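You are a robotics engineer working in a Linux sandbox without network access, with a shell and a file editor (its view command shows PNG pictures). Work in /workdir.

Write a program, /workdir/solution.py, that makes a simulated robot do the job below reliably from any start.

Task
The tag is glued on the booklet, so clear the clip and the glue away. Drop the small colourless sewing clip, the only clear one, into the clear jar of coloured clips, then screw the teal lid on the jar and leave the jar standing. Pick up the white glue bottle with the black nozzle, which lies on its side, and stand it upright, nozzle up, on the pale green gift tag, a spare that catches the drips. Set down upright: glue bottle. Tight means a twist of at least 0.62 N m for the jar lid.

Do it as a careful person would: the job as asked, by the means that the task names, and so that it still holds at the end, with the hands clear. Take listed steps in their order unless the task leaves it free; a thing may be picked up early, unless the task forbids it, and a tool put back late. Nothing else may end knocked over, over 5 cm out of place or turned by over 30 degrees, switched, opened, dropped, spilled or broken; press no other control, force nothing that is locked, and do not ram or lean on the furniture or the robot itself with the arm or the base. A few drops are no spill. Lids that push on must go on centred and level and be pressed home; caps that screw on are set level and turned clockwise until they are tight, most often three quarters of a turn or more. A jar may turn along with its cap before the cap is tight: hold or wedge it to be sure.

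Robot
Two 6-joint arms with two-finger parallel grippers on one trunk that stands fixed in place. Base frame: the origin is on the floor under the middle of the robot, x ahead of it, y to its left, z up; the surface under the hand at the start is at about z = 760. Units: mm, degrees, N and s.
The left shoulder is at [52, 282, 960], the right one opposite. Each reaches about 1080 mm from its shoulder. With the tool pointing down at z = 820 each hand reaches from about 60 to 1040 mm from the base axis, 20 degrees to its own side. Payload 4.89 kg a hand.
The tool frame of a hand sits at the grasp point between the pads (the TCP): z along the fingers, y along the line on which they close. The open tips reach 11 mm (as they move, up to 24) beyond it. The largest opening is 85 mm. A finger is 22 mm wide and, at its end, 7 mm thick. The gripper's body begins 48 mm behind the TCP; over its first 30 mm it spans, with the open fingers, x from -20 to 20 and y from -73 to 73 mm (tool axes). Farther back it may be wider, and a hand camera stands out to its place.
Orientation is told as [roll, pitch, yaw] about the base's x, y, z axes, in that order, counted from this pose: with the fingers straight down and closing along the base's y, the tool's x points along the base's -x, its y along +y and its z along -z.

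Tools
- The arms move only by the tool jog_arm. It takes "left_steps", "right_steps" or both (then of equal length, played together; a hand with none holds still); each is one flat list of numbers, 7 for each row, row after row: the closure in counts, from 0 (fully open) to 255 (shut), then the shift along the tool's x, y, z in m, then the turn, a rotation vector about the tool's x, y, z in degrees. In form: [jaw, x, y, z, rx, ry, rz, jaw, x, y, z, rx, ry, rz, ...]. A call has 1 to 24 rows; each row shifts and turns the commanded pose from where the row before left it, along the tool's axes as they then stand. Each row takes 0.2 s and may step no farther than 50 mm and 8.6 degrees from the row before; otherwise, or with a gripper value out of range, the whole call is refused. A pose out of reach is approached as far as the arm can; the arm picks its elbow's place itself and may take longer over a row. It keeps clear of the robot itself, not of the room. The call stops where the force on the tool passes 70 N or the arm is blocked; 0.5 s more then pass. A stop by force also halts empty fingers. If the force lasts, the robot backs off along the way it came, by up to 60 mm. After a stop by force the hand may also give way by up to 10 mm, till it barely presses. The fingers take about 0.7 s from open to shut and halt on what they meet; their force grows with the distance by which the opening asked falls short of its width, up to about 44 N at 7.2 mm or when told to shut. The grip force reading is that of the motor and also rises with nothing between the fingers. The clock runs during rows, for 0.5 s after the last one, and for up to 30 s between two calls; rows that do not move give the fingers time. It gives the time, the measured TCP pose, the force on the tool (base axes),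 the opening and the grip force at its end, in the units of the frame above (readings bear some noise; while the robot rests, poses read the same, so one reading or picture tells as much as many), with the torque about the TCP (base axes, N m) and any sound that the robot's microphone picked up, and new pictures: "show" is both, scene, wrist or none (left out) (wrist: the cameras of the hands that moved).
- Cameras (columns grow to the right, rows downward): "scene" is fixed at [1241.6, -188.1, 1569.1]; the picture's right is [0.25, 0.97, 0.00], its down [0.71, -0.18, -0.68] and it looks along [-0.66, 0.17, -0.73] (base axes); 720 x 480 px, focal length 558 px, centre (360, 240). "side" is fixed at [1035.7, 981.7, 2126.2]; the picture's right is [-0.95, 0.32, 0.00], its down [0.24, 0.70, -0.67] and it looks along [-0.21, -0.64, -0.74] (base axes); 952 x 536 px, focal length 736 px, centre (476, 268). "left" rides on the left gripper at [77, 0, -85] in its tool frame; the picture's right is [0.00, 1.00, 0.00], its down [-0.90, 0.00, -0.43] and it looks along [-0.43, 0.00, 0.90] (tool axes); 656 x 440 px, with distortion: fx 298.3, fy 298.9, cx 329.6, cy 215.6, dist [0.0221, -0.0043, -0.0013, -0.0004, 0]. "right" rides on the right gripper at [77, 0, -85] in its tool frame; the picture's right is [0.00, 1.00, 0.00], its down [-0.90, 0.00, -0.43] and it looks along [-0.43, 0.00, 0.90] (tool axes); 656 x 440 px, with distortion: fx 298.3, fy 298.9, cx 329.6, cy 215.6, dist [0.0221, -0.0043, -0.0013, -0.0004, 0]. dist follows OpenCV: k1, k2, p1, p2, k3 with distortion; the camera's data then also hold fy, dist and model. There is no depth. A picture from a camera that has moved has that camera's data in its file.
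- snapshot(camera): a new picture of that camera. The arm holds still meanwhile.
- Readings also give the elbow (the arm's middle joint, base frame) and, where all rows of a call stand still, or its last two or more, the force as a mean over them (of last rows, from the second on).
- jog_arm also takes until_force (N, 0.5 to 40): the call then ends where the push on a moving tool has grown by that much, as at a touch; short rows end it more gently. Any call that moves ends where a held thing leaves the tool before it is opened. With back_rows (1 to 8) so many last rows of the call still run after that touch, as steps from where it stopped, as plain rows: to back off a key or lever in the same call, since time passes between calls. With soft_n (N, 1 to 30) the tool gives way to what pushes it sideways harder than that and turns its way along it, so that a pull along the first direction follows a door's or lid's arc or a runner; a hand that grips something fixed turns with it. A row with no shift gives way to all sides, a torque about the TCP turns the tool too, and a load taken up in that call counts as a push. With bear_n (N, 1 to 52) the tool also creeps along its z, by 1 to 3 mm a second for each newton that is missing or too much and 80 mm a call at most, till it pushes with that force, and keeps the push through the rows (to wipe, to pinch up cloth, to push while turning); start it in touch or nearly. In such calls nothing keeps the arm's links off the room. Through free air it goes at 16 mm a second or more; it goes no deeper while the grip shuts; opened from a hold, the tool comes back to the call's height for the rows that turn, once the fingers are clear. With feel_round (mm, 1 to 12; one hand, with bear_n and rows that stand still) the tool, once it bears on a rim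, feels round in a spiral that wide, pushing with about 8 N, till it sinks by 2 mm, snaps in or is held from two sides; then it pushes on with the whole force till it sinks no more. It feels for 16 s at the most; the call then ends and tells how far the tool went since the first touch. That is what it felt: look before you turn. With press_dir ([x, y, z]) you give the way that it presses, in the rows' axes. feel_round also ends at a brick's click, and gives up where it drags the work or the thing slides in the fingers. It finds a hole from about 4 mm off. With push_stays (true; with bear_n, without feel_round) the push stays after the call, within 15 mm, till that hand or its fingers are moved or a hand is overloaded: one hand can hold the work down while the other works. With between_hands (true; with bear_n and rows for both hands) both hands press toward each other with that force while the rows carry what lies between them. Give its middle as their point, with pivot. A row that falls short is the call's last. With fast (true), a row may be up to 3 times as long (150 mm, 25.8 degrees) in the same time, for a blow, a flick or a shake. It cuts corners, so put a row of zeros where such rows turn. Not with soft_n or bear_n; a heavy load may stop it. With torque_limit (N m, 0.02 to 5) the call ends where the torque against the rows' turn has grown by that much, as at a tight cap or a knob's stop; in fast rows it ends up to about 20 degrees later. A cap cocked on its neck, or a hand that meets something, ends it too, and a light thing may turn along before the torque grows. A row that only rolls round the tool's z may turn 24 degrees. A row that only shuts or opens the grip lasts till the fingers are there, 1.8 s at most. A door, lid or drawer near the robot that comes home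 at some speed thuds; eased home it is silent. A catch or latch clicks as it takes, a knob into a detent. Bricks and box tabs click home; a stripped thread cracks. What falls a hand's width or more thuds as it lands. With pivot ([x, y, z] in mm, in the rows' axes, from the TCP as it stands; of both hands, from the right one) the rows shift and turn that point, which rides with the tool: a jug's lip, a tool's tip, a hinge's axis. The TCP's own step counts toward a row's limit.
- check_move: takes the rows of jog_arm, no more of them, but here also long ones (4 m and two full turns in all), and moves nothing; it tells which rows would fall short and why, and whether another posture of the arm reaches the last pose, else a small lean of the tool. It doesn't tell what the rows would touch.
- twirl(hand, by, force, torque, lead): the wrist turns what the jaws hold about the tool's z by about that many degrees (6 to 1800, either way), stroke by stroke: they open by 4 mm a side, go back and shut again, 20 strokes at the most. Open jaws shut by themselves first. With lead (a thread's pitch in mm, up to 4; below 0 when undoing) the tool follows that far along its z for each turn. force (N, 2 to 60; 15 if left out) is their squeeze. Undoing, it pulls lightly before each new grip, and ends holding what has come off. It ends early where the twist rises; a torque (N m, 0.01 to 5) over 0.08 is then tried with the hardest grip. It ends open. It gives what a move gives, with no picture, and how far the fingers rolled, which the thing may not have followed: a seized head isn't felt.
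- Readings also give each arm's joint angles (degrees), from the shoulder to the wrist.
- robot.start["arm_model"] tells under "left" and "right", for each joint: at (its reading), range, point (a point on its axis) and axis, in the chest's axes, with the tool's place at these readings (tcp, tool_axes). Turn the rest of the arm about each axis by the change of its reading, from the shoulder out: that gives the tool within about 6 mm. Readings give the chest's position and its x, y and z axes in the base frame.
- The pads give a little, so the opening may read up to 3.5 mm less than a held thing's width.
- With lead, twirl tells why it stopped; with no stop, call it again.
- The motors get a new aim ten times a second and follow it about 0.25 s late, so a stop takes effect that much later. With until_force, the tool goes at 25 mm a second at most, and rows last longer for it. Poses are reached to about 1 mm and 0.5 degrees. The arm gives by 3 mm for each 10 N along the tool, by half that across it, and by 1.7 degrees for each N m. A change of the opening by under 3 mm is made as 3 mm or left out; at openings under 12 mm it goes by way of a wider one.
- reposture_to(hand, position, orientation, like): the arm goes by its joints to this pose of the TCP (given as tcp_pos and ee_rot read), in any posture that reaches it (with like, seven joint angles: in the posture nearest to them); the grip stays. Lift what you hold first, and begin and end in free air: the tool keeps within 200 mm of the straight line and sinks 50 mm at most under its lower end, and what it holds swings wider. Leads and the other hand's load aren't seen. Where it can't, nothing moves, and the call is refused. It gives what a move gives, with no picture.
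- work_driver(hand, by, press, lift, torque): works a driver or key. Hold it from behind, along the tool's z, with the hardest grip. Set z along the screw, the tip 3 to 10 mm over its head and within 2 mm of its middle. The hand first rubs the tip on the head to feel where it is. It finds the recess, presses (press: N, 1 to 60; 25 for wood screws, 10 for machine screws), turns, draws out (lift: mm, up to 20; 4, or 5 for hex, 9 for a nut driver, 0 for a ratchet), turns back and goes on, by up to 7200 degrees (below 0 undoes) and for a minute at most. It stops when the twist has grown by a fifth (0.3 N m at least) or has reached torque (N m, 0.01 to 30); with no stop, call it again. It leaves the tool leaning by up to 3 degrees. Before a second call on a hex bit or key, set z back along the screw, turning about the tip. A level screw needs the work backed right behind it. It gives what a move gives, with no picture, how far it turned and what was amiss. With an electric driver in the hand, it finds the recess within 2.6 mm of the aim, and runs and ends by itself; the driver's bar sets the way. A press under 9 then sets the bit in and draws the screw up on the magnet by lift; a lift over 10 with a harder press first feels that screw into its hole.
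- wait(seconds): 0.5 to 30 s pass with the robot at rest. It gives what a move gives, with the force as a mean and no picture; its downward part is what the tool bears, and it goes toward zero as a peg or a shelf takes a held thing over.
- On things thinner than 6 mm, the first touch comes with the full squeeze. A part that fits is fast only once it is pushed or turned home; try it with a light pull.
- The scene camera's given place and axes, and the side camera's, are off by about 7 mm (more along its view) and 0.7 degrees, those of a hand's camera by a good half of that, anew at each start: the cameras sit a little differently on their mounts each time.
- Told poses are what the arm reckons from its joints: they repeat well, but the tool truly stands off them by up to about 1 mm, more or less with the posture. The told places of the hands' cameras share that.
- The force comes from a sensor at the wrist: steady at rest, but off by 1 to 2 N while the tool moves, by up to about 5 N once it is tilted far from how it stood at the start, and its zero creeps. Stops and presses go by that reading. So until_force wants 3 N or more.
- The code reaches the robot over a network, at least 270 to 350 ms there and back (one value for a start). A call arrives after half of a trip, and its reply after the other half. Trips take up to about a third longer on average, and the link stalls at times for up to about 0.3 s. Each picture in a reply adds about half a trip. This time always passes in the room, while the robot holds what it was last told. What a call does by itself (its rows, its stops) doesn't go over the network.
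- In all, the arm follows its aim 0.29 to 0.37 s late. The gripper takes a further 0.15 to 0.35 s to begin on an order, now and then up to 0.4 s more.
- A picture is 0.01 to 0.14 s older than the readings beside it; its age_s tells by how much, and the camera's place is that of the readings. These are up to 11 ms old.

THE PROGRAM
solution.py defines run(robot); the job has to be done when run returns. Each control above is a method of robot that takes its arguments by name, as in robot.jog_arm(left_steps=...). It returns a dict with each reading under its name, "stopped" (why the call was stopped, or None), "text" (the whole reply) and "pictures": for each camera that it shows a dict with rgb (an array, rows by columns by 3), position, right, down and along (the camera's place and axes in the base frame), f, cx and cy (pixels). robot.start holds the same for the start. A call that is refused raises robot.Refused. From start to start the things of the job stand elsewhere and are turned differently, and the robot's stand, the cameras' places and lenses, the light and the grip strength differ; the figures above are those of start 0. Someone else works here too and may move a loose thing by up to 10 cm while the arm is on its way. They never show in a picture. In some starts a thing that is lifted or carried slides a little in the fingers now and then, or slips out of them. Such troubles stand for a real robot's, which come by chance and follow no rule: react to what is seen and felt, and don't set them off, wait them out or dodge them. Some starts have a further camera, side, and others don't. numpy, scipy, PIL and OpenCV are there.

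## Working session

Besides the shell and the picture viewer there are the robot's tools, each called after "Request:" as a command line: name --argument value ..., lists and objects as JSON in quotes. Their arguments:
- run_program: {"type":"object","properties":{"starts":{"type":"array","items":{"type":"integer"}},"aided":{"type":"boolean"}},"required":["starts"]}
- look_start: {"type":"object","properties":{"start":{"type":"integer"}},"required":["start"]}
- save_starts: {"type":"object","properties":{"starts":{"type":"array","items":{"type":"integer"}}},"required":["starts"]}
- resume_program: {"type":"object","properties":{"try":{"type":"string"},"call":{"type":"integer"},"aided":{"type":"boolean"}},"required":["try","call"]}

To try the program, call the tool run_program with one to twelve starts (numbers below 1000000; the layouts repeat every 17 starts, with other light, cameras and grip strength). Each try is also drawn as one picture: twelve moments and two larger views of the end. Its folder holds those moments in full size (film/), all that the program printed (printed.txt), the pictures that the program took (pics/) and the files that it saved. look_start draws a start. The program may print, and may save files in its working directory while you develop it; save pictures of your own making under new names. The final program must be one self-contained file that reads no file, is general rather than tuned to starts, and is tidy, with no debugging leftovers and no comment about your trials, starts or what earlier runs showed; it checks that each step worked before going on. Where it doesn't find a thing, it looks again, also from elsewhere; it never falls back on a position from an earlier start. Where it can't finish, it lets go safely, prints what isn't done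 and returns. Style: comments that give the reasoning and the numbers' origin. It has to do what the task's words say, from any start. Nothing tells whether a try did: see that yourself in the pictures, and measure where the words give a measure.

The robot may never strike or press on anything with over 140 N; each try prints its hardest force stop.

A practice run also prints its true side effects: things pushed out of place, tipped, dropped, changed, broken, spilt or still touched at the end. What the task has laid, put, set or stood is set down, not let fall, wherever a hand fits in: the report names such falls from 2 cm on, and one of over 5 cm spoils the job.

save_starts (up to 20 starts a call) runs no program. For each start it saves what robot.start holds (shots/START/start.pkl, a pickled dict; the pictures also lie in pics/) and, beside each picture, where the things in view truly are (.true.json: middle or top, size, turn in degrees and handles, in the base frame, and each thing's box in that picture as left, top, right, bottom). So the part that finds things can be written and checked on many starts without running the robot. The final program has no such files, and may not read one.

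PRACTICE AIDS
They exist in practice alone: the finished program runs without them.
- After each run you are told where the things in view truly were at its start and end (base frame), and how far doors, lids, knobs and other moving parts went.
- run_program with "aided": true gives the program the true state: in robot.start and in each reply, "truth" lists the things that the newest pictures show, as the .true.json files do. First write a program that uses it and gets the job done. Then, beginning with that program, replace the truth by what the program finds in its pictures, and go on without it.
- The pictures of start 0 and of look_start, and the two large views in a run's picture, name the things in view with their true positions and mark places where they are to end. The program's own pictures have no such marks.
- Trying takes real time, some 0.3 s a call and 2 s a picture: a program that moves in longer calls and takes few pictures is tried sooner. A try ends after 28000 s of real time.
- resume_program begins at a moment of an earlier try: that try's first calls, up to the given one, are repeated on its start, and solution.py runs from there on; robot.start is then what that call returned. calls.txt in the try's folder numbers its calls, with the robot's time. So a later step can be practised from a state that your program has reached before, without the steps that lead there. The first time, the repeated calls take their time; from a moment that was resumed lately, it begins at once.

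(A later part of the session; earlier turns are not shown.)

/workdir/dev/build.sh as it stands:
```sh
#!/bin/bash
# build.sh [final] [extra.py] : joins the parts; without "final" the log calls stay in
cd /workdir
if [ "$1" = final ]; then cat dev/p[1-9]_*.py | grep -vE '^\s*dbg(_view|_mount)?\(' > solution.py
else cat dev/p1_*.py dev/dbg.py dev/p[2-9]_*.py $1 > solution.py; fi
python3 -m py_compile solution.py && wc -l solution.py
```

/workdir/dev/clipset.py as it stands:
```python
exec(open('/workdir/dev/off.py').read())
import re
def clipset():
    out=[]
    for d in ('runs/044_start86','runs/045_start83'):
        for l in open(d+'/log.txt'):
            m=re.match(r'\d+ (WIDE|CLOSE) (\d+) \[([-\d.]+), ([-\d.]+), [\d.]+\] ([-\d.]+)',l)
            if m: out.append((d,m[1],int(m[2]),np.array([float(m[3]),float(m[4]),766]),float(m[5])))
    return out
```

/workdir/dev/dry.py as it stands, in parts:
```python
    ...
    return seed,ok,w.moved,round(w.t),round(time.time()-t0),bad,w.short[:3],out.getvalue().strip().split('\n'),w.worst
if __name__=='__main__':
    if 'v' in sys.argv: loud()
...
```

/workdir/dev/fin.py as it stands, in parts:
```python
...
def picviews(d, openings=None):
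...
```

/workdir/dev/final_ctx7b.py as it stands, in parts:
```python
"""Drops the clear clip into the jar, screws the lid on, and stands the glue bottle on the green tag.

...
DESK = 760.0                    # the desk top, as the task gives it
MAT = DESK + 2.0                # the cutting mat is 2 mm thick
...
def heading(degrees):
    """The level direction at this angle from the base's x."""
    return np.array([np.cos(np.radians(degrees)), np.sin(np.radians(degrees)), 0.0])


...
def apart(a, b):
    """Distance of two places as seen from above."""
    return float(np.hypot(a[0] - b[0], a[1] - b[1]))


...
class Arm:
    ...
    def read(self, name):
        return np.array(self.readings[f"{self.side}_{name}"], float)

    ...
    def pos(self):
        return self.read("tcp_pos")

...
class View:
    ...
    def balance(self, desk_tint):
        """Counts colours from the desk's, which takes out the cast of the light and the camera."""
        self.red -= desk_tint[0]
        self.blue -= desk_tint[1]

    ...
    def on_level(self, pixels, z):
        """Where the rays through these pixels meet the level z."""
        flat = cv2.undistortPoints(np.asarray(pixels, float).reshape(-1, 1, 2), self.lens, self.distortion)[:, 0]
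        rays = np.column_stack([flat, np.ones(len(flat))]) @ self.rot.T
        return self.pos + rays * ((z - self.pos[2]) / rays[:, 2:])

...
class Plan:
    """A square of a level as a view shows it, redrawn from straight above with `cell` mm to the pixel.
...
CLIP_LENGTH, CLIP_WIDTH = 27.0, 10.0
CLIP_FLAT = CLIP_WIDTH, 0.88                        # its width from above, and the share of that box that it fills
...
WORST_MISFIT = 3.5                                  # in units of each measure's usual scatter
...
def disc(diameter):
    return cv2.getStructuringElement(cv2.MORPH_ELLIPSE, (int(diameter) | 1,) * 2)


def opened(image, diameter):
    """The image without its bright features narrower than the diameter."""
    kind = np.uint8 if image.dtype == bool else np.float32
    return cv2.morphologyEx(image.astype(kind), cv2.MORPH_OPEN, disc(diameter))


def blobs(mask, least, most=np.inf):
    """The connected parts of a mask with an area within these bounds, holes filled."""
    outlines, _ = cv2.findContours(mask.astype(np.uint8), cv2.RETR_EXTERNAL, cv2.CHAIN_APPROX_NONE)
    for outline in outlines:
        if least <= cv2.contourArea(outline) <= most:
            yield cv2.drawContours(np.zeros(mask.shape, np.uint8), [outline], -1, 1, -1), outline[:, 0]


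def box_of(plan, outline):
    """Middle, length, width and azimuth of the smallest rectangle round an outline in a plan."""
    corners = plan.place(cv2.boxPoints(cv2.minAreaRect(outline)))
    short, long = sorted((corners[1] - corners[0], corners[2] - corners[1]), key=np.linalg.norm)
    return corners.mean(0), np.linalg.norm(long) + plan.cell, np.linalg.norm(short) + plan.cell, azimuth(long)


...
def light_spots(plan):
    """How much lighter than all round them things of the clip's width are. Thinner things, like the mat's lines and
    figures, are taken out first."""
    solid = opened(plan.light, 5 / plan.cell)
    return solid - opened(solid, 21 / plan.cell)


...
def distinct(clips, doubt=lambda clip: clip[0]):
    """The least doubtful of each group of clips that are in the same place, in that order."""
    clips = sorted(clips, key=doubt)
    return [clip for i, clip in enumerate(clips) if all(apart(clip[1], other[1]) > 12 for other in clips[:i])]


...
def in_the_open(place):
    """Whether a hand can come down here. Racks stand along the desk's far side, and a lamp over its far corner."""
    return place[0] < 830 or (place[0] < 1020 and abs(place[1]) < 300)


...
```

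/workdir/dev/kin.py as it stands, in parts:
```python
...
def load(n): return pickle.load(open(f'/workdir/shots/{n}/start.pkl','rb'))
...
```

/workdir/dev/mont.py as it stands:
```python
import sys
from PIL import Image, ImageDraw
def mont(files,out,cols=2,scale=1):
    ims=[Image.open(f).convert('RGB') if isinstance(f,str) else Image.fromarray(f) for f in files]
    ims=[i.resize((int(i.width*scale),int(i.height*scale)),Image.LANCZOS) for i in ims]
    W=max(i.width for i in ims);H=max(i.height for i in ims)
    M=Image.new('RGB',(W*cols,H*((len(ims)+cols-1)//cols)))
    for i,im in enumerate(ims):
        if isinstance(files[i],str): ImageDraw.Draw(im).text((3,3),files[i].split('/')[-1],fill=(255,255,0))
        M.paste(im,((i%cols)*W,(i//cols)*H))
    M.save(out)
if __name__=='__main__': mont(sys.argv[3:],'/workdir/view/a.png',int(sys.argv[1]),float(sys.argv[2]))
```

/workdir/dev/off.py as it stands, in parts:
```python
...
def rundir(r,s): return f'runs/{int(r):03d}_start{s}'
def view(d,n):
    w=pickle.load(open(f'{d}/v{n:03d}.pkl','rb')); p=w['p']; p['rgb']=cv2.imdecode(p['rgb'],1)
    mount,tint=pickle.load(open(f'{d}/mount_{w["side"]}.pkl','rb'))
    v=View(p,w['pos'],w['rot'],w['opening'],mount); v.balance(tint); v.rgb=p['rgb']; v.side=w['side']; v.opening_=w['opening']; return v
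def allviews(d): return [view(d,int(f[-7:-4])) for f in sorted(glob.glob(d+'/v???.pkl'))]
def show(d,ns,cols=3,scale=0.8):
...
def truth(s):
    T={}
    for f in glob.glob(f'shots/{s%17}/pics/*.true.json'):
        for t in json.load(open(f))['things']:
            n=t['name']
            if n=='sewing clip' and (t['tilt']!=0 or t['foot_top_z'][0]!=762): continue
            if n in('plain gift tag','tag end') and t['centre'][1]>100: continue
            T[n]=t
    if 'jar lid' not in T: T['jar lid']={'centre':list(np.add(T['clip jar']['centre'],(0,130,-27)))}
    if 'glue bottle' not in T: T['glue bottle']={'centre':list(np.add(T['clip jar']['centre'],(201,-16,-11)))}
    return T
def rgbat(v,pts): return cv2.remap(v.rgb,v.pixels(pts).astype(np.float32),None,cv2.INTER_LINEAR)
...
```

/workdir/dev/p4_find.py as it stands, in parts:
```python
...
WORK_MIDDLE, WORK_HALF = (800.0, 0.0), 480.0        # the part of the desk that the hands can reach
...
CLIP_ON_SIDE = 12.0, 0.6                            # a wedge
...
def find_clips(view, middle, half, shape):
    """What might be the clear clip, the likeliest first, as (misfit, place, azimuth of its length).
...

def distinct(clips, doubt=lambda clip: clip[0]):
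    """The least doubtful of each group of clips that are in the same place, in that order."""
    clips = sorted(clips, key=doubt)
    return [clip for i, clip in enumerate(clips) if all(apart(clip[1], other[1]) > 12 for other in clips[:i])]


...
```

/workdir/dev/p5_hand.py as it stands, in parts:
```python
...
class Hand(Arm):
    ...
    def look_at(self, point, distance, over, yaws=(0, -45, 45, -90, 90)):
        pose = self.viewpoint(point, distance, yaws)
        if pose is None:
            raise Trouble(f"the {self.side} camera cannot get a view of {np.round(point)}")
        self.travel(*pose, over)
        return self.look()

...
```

View /workdir/view/a.png

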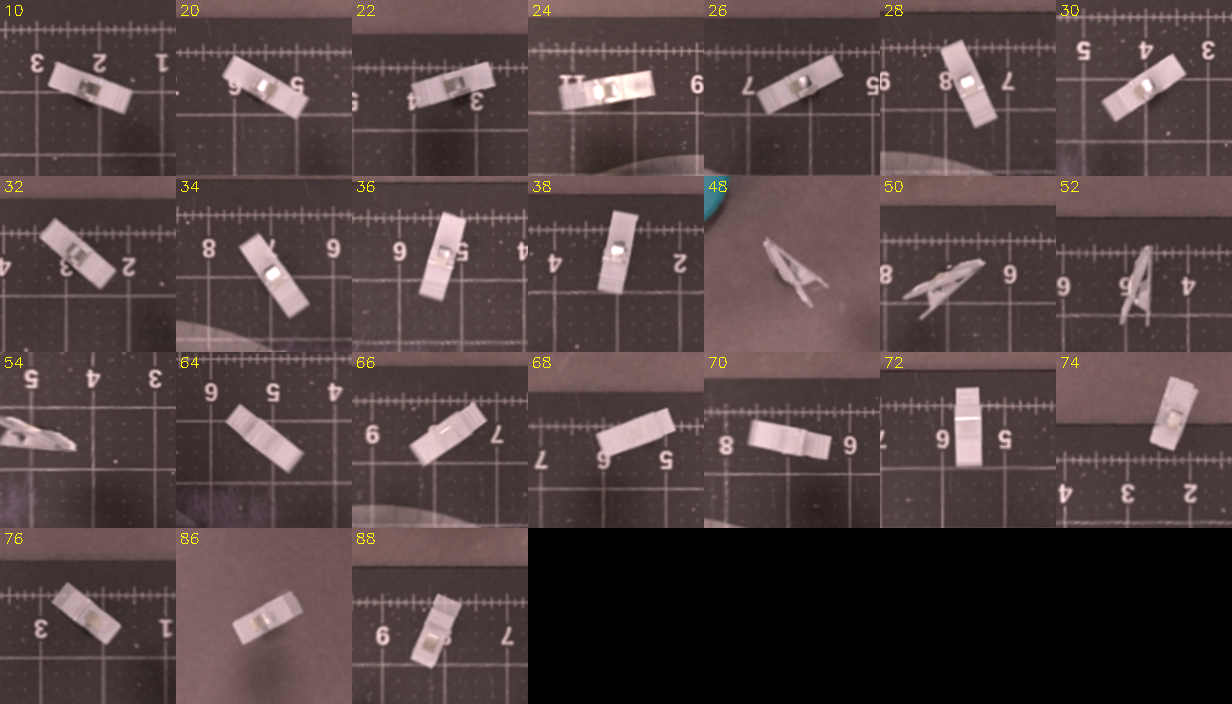

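```bash
cd /workdir && cat > dev/t60.py <<'E'
exec(open('/workdir/dev/clipset.py').read()); exec(open('/workdir/dev/fin.py').read())
def cands(view, middle, half, shape=CLIP_FLAT):
    """all candidates with raw and trimmed measures"""
    plan = Plan(view, middle, half, MAT + 4, 1.0 if half > 150 else 0.5)
    lighter = light_spots(plan); found=[]
    colourless_all=(np.abs(plan.red + 0.11) < 0.09) & (np.abs(plan.blue) < 0.08)
    for level in (0.15, 0.3, 0.5, 0.7):
      for trim in (0,7,8,9):
        mask=(lighter > level) & plan.seen
        if trim: mask=opened(mask,trim/plan.cell)
        for blob, outline in blobs(mask, 130 / plan.cell ** 2, 600 / plan.cell ** 2):
            place, length, width, direction = box_of(plan, outline)
            inside = blob > 0
            red, blue = plan.red[inside], plan.blue[inside]
            colourless = np.mean(colourless_all[inside])
            if colourless<0.8: continue
            around = (cv2.dilate(blob, disc(10 / plan.cell)) > 0) & (cv2.dilate(blob, disc(4 / plan.cell)) == 0)
            own=np.median(plan.light[inside])
            contrast = own - plan.light[around]
            if not plan.seen[around].all() or np.mean(contrast > 0.15) < 0.6: continue
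            slant = (place - view.pos)[:2] / (view.pos[2] - MAT)
            extra_length, extra_width = (7 * abs(slant @ heading(direction + a)[:2]) for a in (0, 90))
            fill = inside.sum() * plan.cell ** 2 / (length * width)
            misfit = np.linalg.norm([(length - CLIP_LENGTH - extra_length) / (3 + extra_length / 2),
                                     (width - shape[0] - extra_width) / (2 + extra_width / 2),
                                     (fill - shape[1]) / 0.1, (np.median(red) + 0.11) / 0.04, np.median(blue) / 0.05])
            if misfit<WORST_MISFIT:
                near=(np.linalg.norm(plan.points-place,axis=-1)<30)&~inside&plan.seen
                same=np.mean(colourless_all[near]&(plan.light[near]>own-0.3))
                found.append((float(misfit),place,direction,trim,same,np.mean(contrast>0.15)))
    return found
if __name__=='__main__':
    V=picviews('runs/043_start83',{n:60 for n in (45,64,69,75,82,87,102,117,133,138,146)})
    def rep(tag,v,p,half):
        c=cands(v,p,half); s=''
        for t in (0,7,8,9):
            tr=[x for x in c if x[3]==t and apart(x[1],p)<25]; b=min(tr,key=lambda x:x[0]) if tr else None
            s+=' | %.1f %3.0f'%(b[0],b[2]%180) if b else ' |  -     '
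        tr=[x for x in c if apart(x[1],p)<25]
        fl=distinct([x for x in c if apart(x[1],p)>25 and x[0]<2.6])
        print(tag,s,'same %.2f'%max([x[4] for x in tr],default=-1),[(round(x[0],1),x[1][:2].round().tolist(),x[3],round(x[4],2)) for x in fl])
    for n in (75,82,87,102,117,146): rep('83/%d'%n,V[n],np.array([910,86.,766]),130)
    for d,k,n,p,a in clipset():
        if k=='CLOSE': rep('%s/%d %3.0f'%(d[5:8],n,a%180),view(d,n),p,130)
E
OMP_NUM_THREADS=1 python3 dev/t60.py
```

```text
83/75  | 2.8  66 | 2.7  74 | 2.8  58 | 2.7  63 same 0.07 [(1.4, [1005.0, 23.0], 7, np.float64(0.52)), (2.5, [992.0, 8.0], 7, np.float64(0.53))]
83/82  |  -      |  -      |  -      |  -      same -1.00 [(0.7, [1009.0, 17.0], 9, np.float64(0.53)), (1.9, [996.0, 3.0], 8, np.float64(0.51))]
83/87  |  -      |  -      |  -      |  -      same -1.00 [(0.9, [1007.0, 15.0], 7, np.float64(0.5)), (1.7, [995.0, 0.0], 8, np.float64(0.51))]
83/102  |  -      |  -      |  -      |  -      same -1.00 [(0.6, [1009.0, 11.0], 9, np.float64(0.53)), (2.0, [946.0, -23.0], 7, np.float64(0.55)), (2.2, [991.0, -1.0], 9, np.float64(0.47))]
83/117  |  -      |  -      |  -      |  -      same -1.00 [(0.9, [1005.0, 10.0], 9, np.float64(0.53)), (1.7, [992.0, -4.0], 8, np.float64(0.52))]
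83/146  | 1.0  60 | 1.0  56 | 0.9  53 | 1.0  58 same 0.02 [(1.0, [1015.0, -5.0], 8, np.float64(0.57))]
044/10 117  | 0.7 118 | 0.7 118 | 0.8 118 | 0.7 118 same 0.03 [(1.3, [953.0, 15.0], 7, np.float64(0.45))]
044/12  81  | 1.0  81 | 0.9  81 | 1.0  80 | 1.0  80 same 0.02 []
044/14 172  | 0.8 172 | 0.8 172 | 0.8 172 | 0.9 172 same 0.04 [(1.2, [957.0, 22.0], 7, np.float64(0.6)), (2.1, [895.0, -22.0], 7, np.float64(0.55))]
044/16 137  | 0.8 139 | 0.8 139 | 0.8 139 | 0.9 139 same 0.03 []
044/18 105  | 0.7 104 | 0.7 104 | 0.8 104 | 0.8 104 same 0.02 [(2.2, [949.0, 16.0], 0, np.float64(0.54))]
044/20 166  | 1.0 166 | 1.0 166 | 1.0 166 | 1.0 166 same 0.03 [(1.6, [895.0, -21.0], 7, np.float64(0.48))]
044/22 127  | 0.8 127 | 0.9 127 | 0.9 127 | 1.0 127 same 0.04 [(1.9, [954.0, 23.0], 7, np.float64(0.54)), (2.1, [896.0, -21.0], 8, np.float64(0.49))]
044/24  14  | 2.0  13 | 2.0  12 | 1.8  12 | 1.8  12 same 0.03 [(1.8, [959.0, 26.0], 0, np.float64(0.56))]
044/26 114  | 0.7 115 | 0.8 115 | 0.8 115 | 0.8 114 same 0.03 [(1.9, [951.0, 17.0], 7, np.float64(0.51)), (2.5, [768.0, 18.0], 8, np.float64(0.01))]
044/28  48  | 0.8  48 | 0.8  48 | 0.9  48 | 0.9  48 same 0.04 []
044/30  42  | 0.8  45 | 0.8  45 | 0.8  45 | 0.9  45 same 0.03 [(1.7, [894.0, 5.0], 9, np.float64(0.39))]
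044/32  61  | 1.7  61 | 1.4  60 | 1.2  60 | 1.2  63 same 0.03 []
044/34  73  | 0.9  74 | 1.0  72 | 1.0  75 | 1.1  76 same 0.03 []
044/36 170  | 1.6 171 | 1.3 171 | 1.4 171 | 1.5 171 same 0.03 []
044/38 130  | 0.7 130 | 0.7 130 | 0.7 130 | 0.8 129 same 0.03 [(1.8, [954.0, 22.0], 7, np.float64(0.54))]
044/40  83  | 0.9  82 | 0.9  82 | 1.0  82 | 1.1  82 same 0.04 []
044/42   2  | 0.8   2 | 0.7   2 | 0.7   2 | 0.7   2 same 0.03 []
044/44 114  | 0.9 113 | 0.9 112 | 1.0 113 | 0.9 113 same 0.02 [(1.8, [951.0, 14.0], 7, np.float64(0.51))]
044/46   7  | 0.8   8 | 0.8   7 | 0.8   7 | 0.9   7 same 0.03 []
044/48  18  | 1.1  20 | 1.0  20 | 1.0  20 | 1.0  20 same 0.04 []
044/50 108  | 0.7 108 | 0.7 108 | 0.8 108 | 0.8 108 same 0.03 [(1.5, [950.0, 13.0], 7, np.float64(0.49)), (2.6, [940.0, -1.0], 0, np.float64(0.52))]
044/52 159  | 0.8 159 | 0.9 159 | 0.9 158 | 0.8 158 same 0.03 []
045/10  68  | 1.3  69 | 1.5  70 | 1.5  71 | 1.5  71 same 0.07 []
045/20  60  | 1.9  63 | 1.7  63 | 1.6  63 | 1.3  63 same 0.01 [(1.6, [1006.0, 22.0], 7, np.float64(0.52)), (2.5, [994.0, 8.0], 7, np.float64(0.54))]
045/22 107  | 2.0 105 | 1.8 106 | 1.7 106 | 1.5 106 same 0.07 []
045/24 100  | 1.0  98 | 1.0  99 | 1.0  99 | 1.0  99 same 0.01 [(0.6, [1004.0, 10.0], 7, np.float64(0.53)), (2.0, [992.0, -3.0], 7, np.float64(0.49))]
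045/26 117  | 0.9 118 | 1.1 118 | 1.3 118 | 1.2 117 same 0.06 [(1.8, [946.0, -22.0], 7, np.float64(0.48)), (2.0, [979.0, -23.0], 7, np.float64(0.51)), (2.5, [988.0, 89.0], 7, np.float64(0.15)), (2.5, [992.0, -12.0], 9, np.float64(0.53))]
045/28  24  | 1.5  24 | 1.2  24 | 1.3  24 | 1.0  25 same 0.02 []
045/30 124  | 1.0 123 | 1.0 123 | 1.0 123 | 1.0 123 same 0.03 []
045/32  50  | 1.0  49 | 1.0  48 | 1.1  49 | 1.3  49 same 0.03 [(1.7, [1025.0, 34.0], 0, np.float64(0.07))]
045/34  35  | 1.0  35 | 1.0  35 | 1.0  35 | 0.9  35 same 0.02 [(1.7, [946.0, -21.0], 9, np.float64(0.51))]
045/36 163  | 1.3 164 | 1.2 163 | 1.2 163 | 1.2 163 same 0.02 []
045/38 169  | 1.1 169 | 1.0 169 | 1.0 169 | 1.0 169 same 0.02 []
045/48  45  | 2.4  53 |  -      |  -      |  -      same 0.02 []
045/50 129  | 2.2 120 | 2.2 121 | 2.2 135 | 2.8 126 same 0.06 [(1.9, [945.0, -19.0], 7, np.float64(0.45)), (2.4, [995.0, -10.0], 9, np.float64(0.55))]
045/52 172  | 3.4 171 | 3.1 178 | 3.2 170 |  -      same 0.05 []
045/54  85  | 2.2  72 | 2.0  79 | 2.0  76 |  -      same 0.05 [(2.3, [1036.0, 110.0], 0, np.float64(0.12)), (2.5, [991.0, 91.0], 0, np.float64(0.12)), (2.5, [1063.0, 12.0], 7, np.float64(0.09))]
045/64  51  | 0.9  51 | 0.9  51 | 0.9  51 | 1.0  51 same 0.02 [(0.8, [1009.0, 21.0], 7, np.float64(0.53)), (1.8, [997.0, 7.0], 7, np.float64(0.53))]
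045/66 125  | 1.2 126 | 1.3 126 | 1.3 125 | 1.2 125 same 0.02 []
045/68 110  | 0.9 110 | 0.9 110 | 0.9 110 | 0.9 110 same 0.02 [(2.3, [947.0, -21.0], 7, np.float64(0.5))]
045/70  79  | 0.9  79 | 0.7  76 | 0.7  76 | 0.7  76 same 0.02 [(1.1, [998.0, -12.0], 8, np.float64(0.57)), (2.4, [985.0, -22.0], 8, np.float64(0.59))]
045/72   1  | 0.7   0 | 0.7   0 | 0.6   0 | 0.6   0 same 0.02 [(1.8, [945.0, -21.0], 7, np.float64(0.44))]
045/74  10  | 0.7 160 | 0.7 161 | 0.7 161 | 0.7 160 same 0.02 []
045/76  51  | 0.9  50 | 1.0  50 | 1.0  50 | 1.1  50 same 0.02 [(2.5, [989.0, 87.0], 0, np.float64(0.1))]
045/86 117  | 0.9 119 | 0.9 119 | 0.9 119 | 1.0 119 same 0.01 []
045/88 156  | 1.2 157 | 1.1 157 | 1.2 157 | 1.1 157 same 0.03 [(1.6, [1016.0, 13.0], 9, np.float64(0.48)), (2.2, [945.0, -13.0], 9, np.float64(0.43)), (2.2, [1000.0, 1.0], 8, np.float64(0.54))]
```

```bash
cd /workdir && sed -e 's/for level in (0.15, 0.3, 0.5, 0.7):/for level in (0.15, 0.3, 0.5, 0.7, 0.9):/' -e 's/for trim in (0,7,8,9):/for trim in (0,3,4,5):/' -e 's/if trim: mask=opened(mask,trim\/plan.cell)/if trim: mask=cv2.morphologyEx(mask.astype(np.uint8),cv2.MORPH_CLOSE,disc(trim\/plan.cell))/' -e 's/for t in (0,7,8,9):/for t in (0,3,4,5):/' -e 's/and x\[0\]<2.6\])/and x[0]<2.6 and x[4]<0.3])/' -e 's/round(x\[4\],2)/float(round(x[4],2))/' dev/t60.py > dev/t61.py; OMP_NUM_THREADS=1 python3 dev/t61.py | awk '{print}' | cut -c1-170 | grep -v "^044/\(1\|3\|4\|5\)"
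```

```text
83/75  | 2.8  66 | 1.9  63 | 1.9  63 | 1.9  63 same 0.06 []
83/82  |  -      |  -      |  -      |  -      same -1.00 []
83/87  |  -      |  -      |  -      |  -      same -1.00 []
83/102  |  -      |  -      |  -      |  -      same -1.00 []
83/117  |  -      |  -      |  -      |  -      same -1.00 []
83/146  | 1.0  60 | 1.0  60 | 1.0  60 | 1.0  60 same 0.04 []
044/20 166  | 1.0 166 | 1.0 166 | 1.0 166 | 1.0 166 same 0.07 []
044/22 127  | 0.7 126 | 0.7 126 | 0.7 126 | 0.7 126 same 0.04 []
044/24  14  | 2.0  13 | 1.0  12 | 1.0  12 | 1.0  12 same 0.06 []
044/26 114  | 0.7 115 | 0.7 115 | 0.7 115 | 0.7 115 same 0.04 []
044/28  48  | 0.8  48 | 0.8  48 | 0.8  48 | 0.8  48 same 0.04 []
045/10  68  | 1.3  69 | 1.3  69 | 1.3  69 | 1.3  69 same 0.02 []
045/20  60  | 1.9  63 | 1.6  60 | 1.5  60 | 1.5  60 same 0.07 []
045/22 107  | 2.0 105 | 2.0 105 | 2.0 105 | 2.0 105 same 0.07 []
045/24 100  | 1.0  98 | 0.8  98 | 0.8  98 | 0.8  98 same 0.07 []
045/26 117  | 0.9 118 | 0.9 118 | 0.9 118 | 0.9 118 same 0.02 []
045/28  24  | 1.0  25 | 1.0  25 | 1.0  25 | 1.0  25 same 0.02 []
045/30 124  | 1.0 123 | 0.9 123 | 0.8 123 | 0.8 123 same 0.08 []
045/32  50  | 1.0  49 | 1.0  49 | 1.0  49 | 1.0  49 same 0.02 [(1.7, [1025.0, 34.0], 0, 0.07)]
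045/34  35  | 1.0  35 | 0.8  35 | 0.8  35 | 0.8  35 same 0.08 []
045/36 163  | 1.3 164 | 0.9 163 | 0.9 163 | 0.9 163 same 0.07 []
045/38 169  | 1.0 169 | 0.9 169 | 0.9 169 | 0.9 169 same 0.02 []
045/48  45  | 2.4  53 | 2.4  53 | 2.3  53 | 2.3  53 same 0.02 []
045/50 129  | 2.2 120 | 2.2 120 | 2.2 120 | 2.2 120 same 0.05 []
045/52 172  | 3.4 171 | 2.8 178 | 2.8 178 | 2.7 178 same 0.05 []
045/54  85  | 2.2  72 | 2.2  72 | 2.1  72 | 2.1  72 same 0.04 [(2.3, [1036.0, 110.0], 0, 0.12), (2.5, [991.0, 91.0], 4, 0.12)]
045/64  51  | 0.7  51 | 0.7  51 | 0.7  51 | 0.7  51 same 0.02 []
045/66 125  | 0.8 124 | 0.8 124 | 0.8 124 | 0.8 124 same 0.01 []
045/68 110  | 0.6 111 | 0.6 111 | 0.6 111 | 0.6 111 same 0.02 []
045/70  79  | 0.5  77 | 0.5  77 | 0.5  77 | 0.5  77 same 0.02 []
045/72   1  | 0.6   0 | 0.6   0 | 0.6   0 | 0.6   0 same 0.02 []
045/74  10  | 0.7 160 | 0.6 160 | 0.6 160 | 0.6 160 same 0.01 []
045/76  51  | 0.9  50 | 0.9  50 | 0.9  50 | 0.9  50 same 0.02 [(2.5, [989.0, 87.0], 0, 0.1)]
045/86 117  | 0.9 119 | 0.9 119 | 0.9 119 | 0.9 119 same 0.02 []
045/88 156  | 1.2 157 | 1.2 157 | 1.2 157 | 1.2 157 same 0.06 []
```

```bash
cd /workdir && grep -n "def find_clips" -A36 dev/p*.py | grep -n "dbg" ; F=$(grep -l "def find_clips" dev/p[1-9]_*.py); cp $F /tmp/old_things.py; python3 - "$F" <<'E'
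import sys
p=sys.argv[1]; s=open(p).read()
def rep(a,b):
    global s
    assert s.count(a)==1,a; s=s.replace(a,b)
rep('''    return cv2.morphologyEx(image.astype(kind), cv2.MORPH_OPEN, disc(diameter))
''','''    return cv2.morphologyEx(image.astype(kind), cv2.MORPH_OPEN, disc(diameter))


def closed(mask, diameter):
    """The mask without its gaps narrower than the diameter."""
    return cv2.morphologyEx(mask.astype(np.uint8), cv2.MORPH_CLOSE, disc(diameter))
''')
rep('''    reds = cv2.morphologyEx(((plan.red > 0.3) & plan.seen).astype(np.uint8), cv2.MORPH_CLOSE, disc(7))
''','''    reds = closed((plan.red > 0.3) & plan.seen, 7)
''')
rep('''    found = []
    for level in (0.15, 0.3, 0.5, 0.7):         # from a clip on the desk to one on the black mat
        for blob, outline in blobs((lighter > level) & plan.seen, 130 / plan.cell ** 2, 600 / plan.cell ** 2):
''','''    colourless = (np.abs(plan.red + 0.11) < 0.09) & (np.abs(plan.blue) < 0.08)
    found = []
    for level in (0.15, 0.3, 0.5, 0.7, 0.9):        # from a clip on the desk to one on the black mat's figures
        mask = closed((lighter > level) & plan.seen, 3 / plan.cell)     # its spring can show as a dark band
        for blob, outline in blobs(mask, 130 / plan.cell ** 2, 600 / plan.cell ** 2):
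''')
rep('''            red, blue = plan.red[inside], plan.blue[inside]
            colourless = np.mean((np.abs(red + 0.11) < 0.09) & (np.abs(blue) < 0.08))
            contrast = np.median(plan.light[inside]) - plan.light[around]
            if colourless < 0.8 or not plan.seen[around].all() or np.mean(contrast > 0.15) < 0.6:
                continue
''','''            red, blue, light = (np.median(image[inside]) for image in (plan.red, plan.blue, plan.light))
            darker = np.mean(plan.light[around] < light - 0.15)
            if colourless[inside].mean() < 0.8 or not plan.seen[around].all() or darker < 0.6:
                continue
            # A gap in the print on the bottle's label is such a bar too, but half of what is near it is as white.
            near = (np.linalg.norm(plan.points - place, axis=-1) < 30) & plan.seen & ~inside
            if np.mean(colourless[near] & (plan.light[near] > light - 0.3)) > 0.3:
                continue
''')
rep("(np.median(red) + 0.11) / 0.04, np.median(blue) / 0.05])","(red + 0.11) / 0.04, blue / 0.05])")
open(p,'w').write(s)
E
grep -n "MORPH_CLOSE" dev/p[1-9]_*.py; echo $F
```

```text
dev/p4_find.py:37:    return cv2.morphologyEx(mask.astype(np.uint8), cv2.MORPH_CLOSE, disc(diameter))
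dev/p4_find.py:284:    white = cv2.morphologyEx(white.astype(np.uint8), cv2.MORPH_CLOSE, disc(3))
dev/p4_find.py
```

```bash
cd /workdir && python3 - <<'E'
p='dev/p4_find.py'; s=open(p).read()
a='''    white = cv2.morphologyEx(white.astype(np.uint8), cv2.MORPH_CLOSE, disc(3))
    return [outline for _, outline in blobs(opened(white, 7), 700)]
'''
assert a in s
s=s.replace(a,'''    return [outline for _, outline in blobs(opened(closed(white, 3), 7), 700)]
''')
open(p,'w').write(s)
E
cat > dev/t62.py <<'E'
exec(open('/workdir/dev/off.py').read())
import re
src=open('/tmp/old_things.py').read()
old=src[src.index('def find_clips'):src.index('def distinct')].replace('def find_clips','def old_clips'); exec(old)
part=int(sys.argv[1]); res=[]; t0=time.time(); tt=[0,0]
ds=[d for d in sorted(glob.glob('runs/0*_start*')) if int(d[5:8]) in (24,31,34,35) and os.path.exists(d+'/mount_right.pkl')]
for d in ds[part::2]:
    fs=sorted(glob.glob(d+'/v???.pkl'))
    for f in fs[:15]:
        n=int(f[-7:-4]); v=view(d,n)
        if n<=8: mid,half=WORK_MIDDLE,WORK_HALF
        else: mid,half=v.on_level([[330,170]],DESK)[0],130
        for k,shape in enumerate((CLIP_FLAT,CLIP_ON_SIDE)):
            if k and n<=8 : continue
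            t=time.time(); a=old_clips(v,mid,half,shape); tt[0]+=time.time()-t; t=time.time(); b=find_clips(v,mid,half,shape); tt[1]+=time.time()-t
            res.append((d,n,k,a,b))
pickle.dump(res,open(f'/tmp/t62_{part}.pkl','wb')); print(len(ds),len(res),time.time()-t0,tt)
E
export OMP_NUM_THREADS=1; python3 dev/t62.py 0 & python3 dev/t62.py 1; wait
```

```text
34 374 131.27210140228271 [49.72218155860901, 79.29135370254517]
34 374 133.05097436904907 [50.71959733963013, 80.055428981781]
```

```bash
cd /workdir && cat > /tmp/t.py <<'E'
exec(open('/workdir/dev/off.py').read())
res=sum((pickle.load(open(f'/tmp/t62_{p}.pkl','rb')) for p in (0,1)),[])
TT={}
new=[];lost=[];tr=[]
for d,n,k,a,b in res:
    s=int(d.split('start')[1])
    if s%17 not in TT: TT[s%17]=truth(s)
    T=TT[s%17]; jar=np.array(T['clip jar']['centre']); 
    cl=T.get('sewing clip',{}).get('centre')
    lim=(2.4,2.0)[k]
    for c in b:
        if c[0]<lim and in_the_open(c[1]) and apart(c[1],jar)>32 and not any(x[0]<lim and apart(x[1],c[1])<8 for x in a): new.append((d,n,k,round(c[0],1),(c[1]-jar)[:2].round(),cl is not None and apart(cl,c[1])<10,c[1]))
    for c in a:
        if c[0]<lim and in_the_open(c[1]) and apart(c[1],jar)>32 and not any(x[0]<lim and apart(x[1],c[1])<8 for x in b): lost.append((d,n,k,round(c[0],1),(c[1]-jar)[:2].round(),cl is not None and apart(cl,c[1])<10,c[1]))
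    if cl is not None and k==0:
        x=[c for c in a if apart(c[1],cl)<8]; y=[c for c in b if apart(c[1],cl)<8]
        if x or y: tr.append((n>8,x[0][0] if x else 9,y[0][0] if y else 9,apart(x[0][1],cl) if x else 0,apart(y[0][1],cl) if y else 0))
tr=np.array(tr)
for c in (0,1):
    t=tr[tr[:,0]==c]; print('close' if c else 'survey',len(t),'misfit',np.percentile(t[:,1:3],[50,90,99],axis=0).T.round(2).tolist(),'off',np.percentile(t[:,3:],[50,90,100],axis=0).T.round(1).tolist())
print('NEW',len(new)); 
ims=[]
for x in new:
    print(x[0][5:],*x[1:6])
    if not x[5]:
        v=view(x[0],x[1]); plan=Plan(v,x[6],35,766,0.5); im=np.ascontiguousarray(rgbat(v,plan.points)); cv2.putText(im,'%s/%d k%d'%(x[0][-2:],x[1],x[2]),(3,15),0,0.45,(255,255,0),1); ims.append(im)
mont(ims,'view/a.png',8,1.0)
print('LOST',len(lost),sum(x[5] for x in lost),[(x[0][5:],*x[1:4]) for x in lost if x[5]])
E
python3 /tmp/t.py
```

```text
survey 172 misfit [[1.25, 2.23, 3.17], [1.18, 2.29, 2.97]] off [[1.3, 3.1, 7.5], [1.3, 3.1, 7.5]]
close 36 misfit [[0.84, 1.4, 1.69], [0.79, 1.15, 1.39]] off [[1.1, 1.7, 2.1], [1.1, 1.7, 2.1]]
NEW 5
034_start54 2 0 0.9 [110.  88.] True
035_start50 9 1 1.9 [101.  -5.] True
024_start37 2 0 1.2 [111.  86.] True
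024_start37 9 1 1.8 [203. 186.] False
034_start47 9 1 2.0 [112. 141.] True
LOST 80 3 [('034_start44', 2, 0, 0.8), ('031_start41', 5, 0, 1.4), ('034_start45', 1, 0, 2.2)]
```

View /workdir/view/a.png

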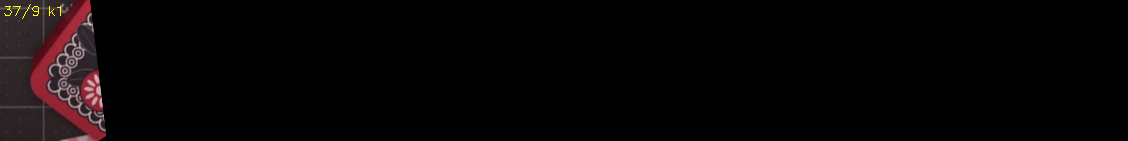

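```bash
cd /workdir && cat > /tmp/t.py <<'E'
exec(open('/workdir/dev/t61.py').read().split("if __name__")[0])
ims=[]
for r,s,n in ((34,44,2),(31,41,5),(34,45,1)):
    v=view(rundir(r,s),n); cl=np.array(truth(s)['sewing clip']['centre'],float)
    print(r,s,n,[(round(c[0],1),c[3],round(c[4],2),round(c[5],2)) for c in cands(v,WORK_MIDDLE,WORK_HALF) if apart(c[1],cl)<10 and c[3] in(0,3)], [c for c in find_clips(v,WORK_MIDDLE,WORK_HALF,CLIP_FLAT) if apart(c[1],cl)<20])
    plan=Plan(v,cl,45,766,1.0); li=light_spots(plan)
    ims+=[cv2.resize(x,None,fx=3,fy=3,interpolation=0) for x in (rgbat(v,plan.points),cv2.cvtColor(np.clip(li*255,0,255).astype(np.uint8)*plan.seen,cv2.COLOR_GRAY2BGR))]
mont(ims,'view/a.png',6,0.8)
E
python3 /tmp/t.py
```

```text
34 44 2 [(0.8, 0, np.float64(0.02), np.float64(0.98)), (2.9, 0, np.float64(0.06), np.float64(0.88)), (2.9, 3, np.float64(0.06), np.float64(0.88))] [(2.905961572150288, array([859.4, 116.3, 766. ]), 153.434948822922)]
31 41 5 [(1.4, 0, np.float64(0.29), np.float64(0.82)), (2.4, 0, np.float64(0.28), np.float64(0.83)), (2.4, 3, np.float64(0.28), np.float64(0.83))] [(2.4428355903457337, array([913. , -86.5, 766. ]), 0.0)]
34 45 1 [(2.9, 0, np.float64(0.01), np.float64(1.0)), (2.2, 0, np.float64(0.02), np.float64(1.0)), (2.6, 3, np.float64(0.02), np.float64(1.0)), (2.9, 0, np.float64(0.07), np.float64(0.98)), (2.7, 3, np.float64(0.06), np.float64(0.98))] [(2.6419802355425754, array([862.97, 204.99, 766.  ]), 100.61957858637341)]
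```

View /workdir/view/a.png

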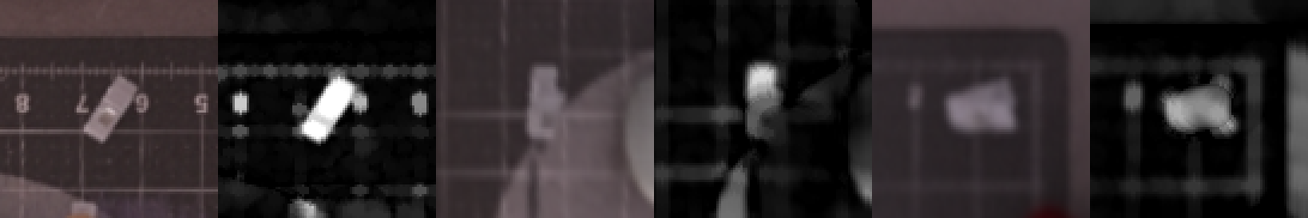

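```bash
cd /workdir && cat > dev/t63.py <<'E'
exec(open('/workdir/dev/clipset.py').read()); exec(open('/workdir/dev/fin.py').read())
src=open('/tmp/old_things.py').read()
exec(src[src.index('def find_clips'):src.index('def distinct')].replace('def find_clips','def old_clips'))
def meas(v,c,cell):
    plan=Plan(v,c[1],32,MAT+4,cell); d=plan.points-c[1]
    inside=(np.abs(d@heading(c[2]))<13)&(np.abs(d@heading(c[2]+90))<4); big=(np.abs(d@heading(c[2]))<17)&(np.abs(d@heading(c[2]+90))<7)
    red,blue,light=(np.median(i[inside]) for i in (plan.red,plan.blue,plan.light))
    near=(np.linalg.norm(d,axis=-1)<30)&plan.seen&~big
    col=(np.abs(plan.red + 0.11) < 0.09) & (np.abs(plan.blue) < 0.08)
    return [np.mean((col&(plan.light>light-t))[near]) for t in (0.3,0.2,0.1)]+[np.mean(((plan.red<red+0.03)&(plan.light>light-t))[near]) for t in (0.3,0.2)]
res=sum((pickle.load(open(f'/tmp/t62_{p}.pkl','rb')) for p in (0,1)),[])
T_,F_=[],[]; TT={}
for d,n,k,a,b in res:
    if k or not a: continue
    s=int(d.split('start')[1]); T=TT.setdefault(s%17,None) or truth(s); TT[s%17]=T
    cl=T.get('sewing clip',{}).get('centre'); bot=np.array(T['glue bottle']['centre'],float); v=None
    for c in a:
        off=c[1]-bot; 
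        if cl is not None and apart(c[1],cl)<8: v=v or view(d,n); T_.append(meas(v,c,1.0))
        elif c[0]<2.4 and apart(c[1],bot)<60: v=v or view(d,n); F_.append(meas(v,c,1.0))
V=picviews('runs/043_start83',{n:60 for n in (45,64,69,75,82,87,102,117,133,138,146)})
for n in (75,82,87,102,117): F_.append(meas(V[n],old_clips(V[n],(1000,20),60,CLIP_FLAT)[0],0.5))
T_,F_=np.array(T_),np.array(F_)
print(len(T_),np.percentile(T_,[50,90,98,100],axis=0),len(F_),np.percentile(F_,[0,10,25,50],axis=0),F_[-5:],sep='\n')
E
OMP_NUM_THREADS=1 python3 dev/t63.py
```

```text
207
[[0.02 0.01 0.   0.01 0.01]
 [0.05 0.03 0.01 0.03 0.02]
 [0.21 0.07 0.04 0.06 0.05]
 [0.26 0.22 0.19 0.23 0.22]]
24
[[0.49 0.44 0.39 0.37 0.35]
 [0.53 0.48 0.41 0.51 0.47]
 [0.54 0.49 0.42 0.51 0.48]
 [0.55 0.51 0.47 0.53 0.5 ]]
[[0.57 0.53 0.47 0.53 0.51]
 [0.54 0.48 0.41 0.52 0.48]
 [0.54 0.48 0.41 0.52 0.48]
 [0.53 0.47 0.39 0.51 0.47]
 [0.56 0.5  0.41 0.54 0.5 ]]
```

```bash
cd /workdir && python3 - <<'E'
def edit(p,pairs):
    s=open(p).read()
    for a,b in pairs:
        assert s.count(a)==1,a; s=s.replace(a,b)
    open(p,'w').write(s)
edit('dev/p4_find.py',[('''    for level in (0.15, 0.3, 0.5, 0.7, 0.9):        # from a clip on the desk to one on the black mat's figures
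        mask = closed((lighter > level) & plan.seen, 3 / plan.cell)     # its spring can show as a dark band
''','''    # The levels run from a clip on the desk to one among the black mat's figures. Its spring can show as a dark band.
    for level, band in itertools.product((0.15, 0.3, 0.5, 0.7, 0.9), (0, 3)):
        mask = closed((lighter > level) & plan.seen, band / plan.cell)
'''),("(plan.light[near] > light - 0.3)) > 0.3:","(plan.light[near] > light - 0.3)) > 0.4:")])
E
sed -n '/def survey/,/return views/p' dev/p5_hand.py
```

```text
    def survey(self, over):
        """Four views of the arm's half of the desk. The first survey also calibrates the camera.

        The first view takes in the desk's near strip; the others show the mat with the hand turned three ways.
        """
        self.set_opening(WIDE_OPEN)
        views = []
        for x, y, height, yaw in ((620, 200, 260, 0), (830, 160, 190, 0), (840, 150, 200, -90), (780, 60, 200, 90)):
            self.travel(np.array([x, y * self.outward, DESK + height]), pointing_down(yaw * self.outward), over)
            views.append(self.look())
        if self.desk_tint is None:
            self.mount = find_mount(views, self.mount)
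            strip = Plan(views[0], (680.0, 200.0 * self.outward), 100, DESK, 2.0)       # mostly bare desk
            self.desk_tint = np.median(strip.red[strip.seen]), np.median(strip.blue[strip.seen])
            dbg_mount(self)
            for view in views:
                view.balance(self.desk_tint)
        return views
```

```bash
cd /workdir && python3 - <<'E'
p='dev/p5_hand.py'; s=open(p).read()
for a,b in [('''        """Four views of the arm's half of the desk. The first survey also calibrates the camera.

        The first view takes in the desk's near strip; the others show the mat with the hand turned three ways.
''','''        """Five views of the arm's half of the desk. The first survey also calibrates the camera.

        The first view takes in the desk's near strip, and the next three the mat with the hand turned three ways.
        They have the middle of the mat at their edges or behind the fingers, so the last is aimed at that.
'''),('''                view.balance(self.desk_tint)
        return views
''','''                view.balance(self.desk_tint)
        return views + [self.look_at(np.array([950.0, 50.0 * self.outward, DESK]), 340, over)]
''')]:
    assert s.count(a)==1,a; s=s.replace(a,b)
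open(p,'w').write(s)
E
sed -n '/^def find_clips/,/^def distinct/p' dev/p4_find.py; dev/build.sh; cat dev/sum.py | head -30
```

```text
def find_clips(view, middle, half, shape):
    """What might be the clear clip, the likeliest first, as (misfit, place, azimuth of its length).

    It shows as a solid colourless bar, lighter than all round it.
    """
    plan = Plan(view, middle, half, MAT + 4, 1.0 if half > 150 else 0.5)
    lighter = light_spots(plan)
    colourless = (np.abs(plan.red + 0.11) < 0.09) & (np.abs(plan.blue) < 0.08)
    found = []
    # The levels run from a clip on the desk to one among the black mat's figures. Its spring can show as a dark band.
    for level, band in itertools.product((0.15, 0.3, 0.5, 0.7, 0.9), (0, 3)):
        mask = closed((lighter > level) & plan.seen, band / plan.cell)
        for blob, outline in blobs(mask, 130 / plan.cell ** 2, 600 / plan.cell ** 2):
            place, length, width, direction = box_of(plan, outline)
            inside = blob > 0
            around = (cv2.dilate(blob, disc(10 / plan.cell)) > 0) & (cv2.dilate(blob, disc(4 / plan.cell)) == 0)
            red, blue, light = (np.median(image[inside]) for image in (plan.red, plan.blue, plan.light))
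            darker = np.mean(plan.light[around] < light - 0.15)
            if colourless[inside].mean() < 0.8 or not plan.seen[around].all() or darker < 0.6:
                continue
            # A gap in the print on the bottle's label is such a bar too, but half of what is near it is as white.
            near = (np.linalg.norm(plan.points - place, axis=-1) < 30) & plan.seen & ~inside
            if np.mean(colourless[near] & (plan.light[near] > light - 0.3)) > 0.4:
                continue
            # The jaw stands up to 12 mm high, so the clip looks longer or wider when seen at a slant.
            slant = (place - view.pos)[:2] / (view.pos[2] - MAT)
            extra_length, extra_width = (7 * abs(slant @ heading(direction + a)[:2]) for a in (0, 90))
            fill = inside.sum() * plan.cell ** 2 / (length * width)
            misfit = np.linalg.norm([(length - CLIP_LENGTH - extra_length) / (3 + extra_length / 2),
                                     (width - shape[0] - extra_width) / (2 + extra_width / 2),
                                     (fill - shape[1]) / 0.1, (red + 0.11) / 0.04, blue / 0.05])
            if misfit < WORST_MISFIT:
                found.append((float(misfit), place, direction))
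    return distinct(found)


def distinct(clips, doubt=lambda clip: clip[0]):
1727 solution.py
# sum.py RUN : key figures per start
import sys,glob,re
for d in sorted(glob.glob(f'/workdir/runs/{int(sys.argv[1]):03d}_start*'),key=lambda d:int(d.split('start')[1])):
    L=open(d+'/log.txt').read().replace('array(','').replace('np.float64(','').splitlines()
    g=lambda k:[l.split(k,1)[1].strip() for l in L if k in l]
    tw=[l.split()[2:4] for l in L if '   turn' in l][-3:]
    print(d.split('_')[-1],'| clip',[re.findall(r'\(([\d.]{4})',c)[:2] for c in g('  close')],[c.split()[0] for c in g('grasp clip')],
      '| rings',[c.split()[0] for c in g('jar_in')],'| near',[c.split()[-1] for c in g(' near ')],'| touch',[c.split(']')[0].split(',')[-1] for c in g('lid touch')],'| tw',' '.join(':'.join(t) for t in tw),
      '| up',' '.join(g(' upright ')),'| tag',g('on tag'),'| T',len(g('TROUBLE')))
```

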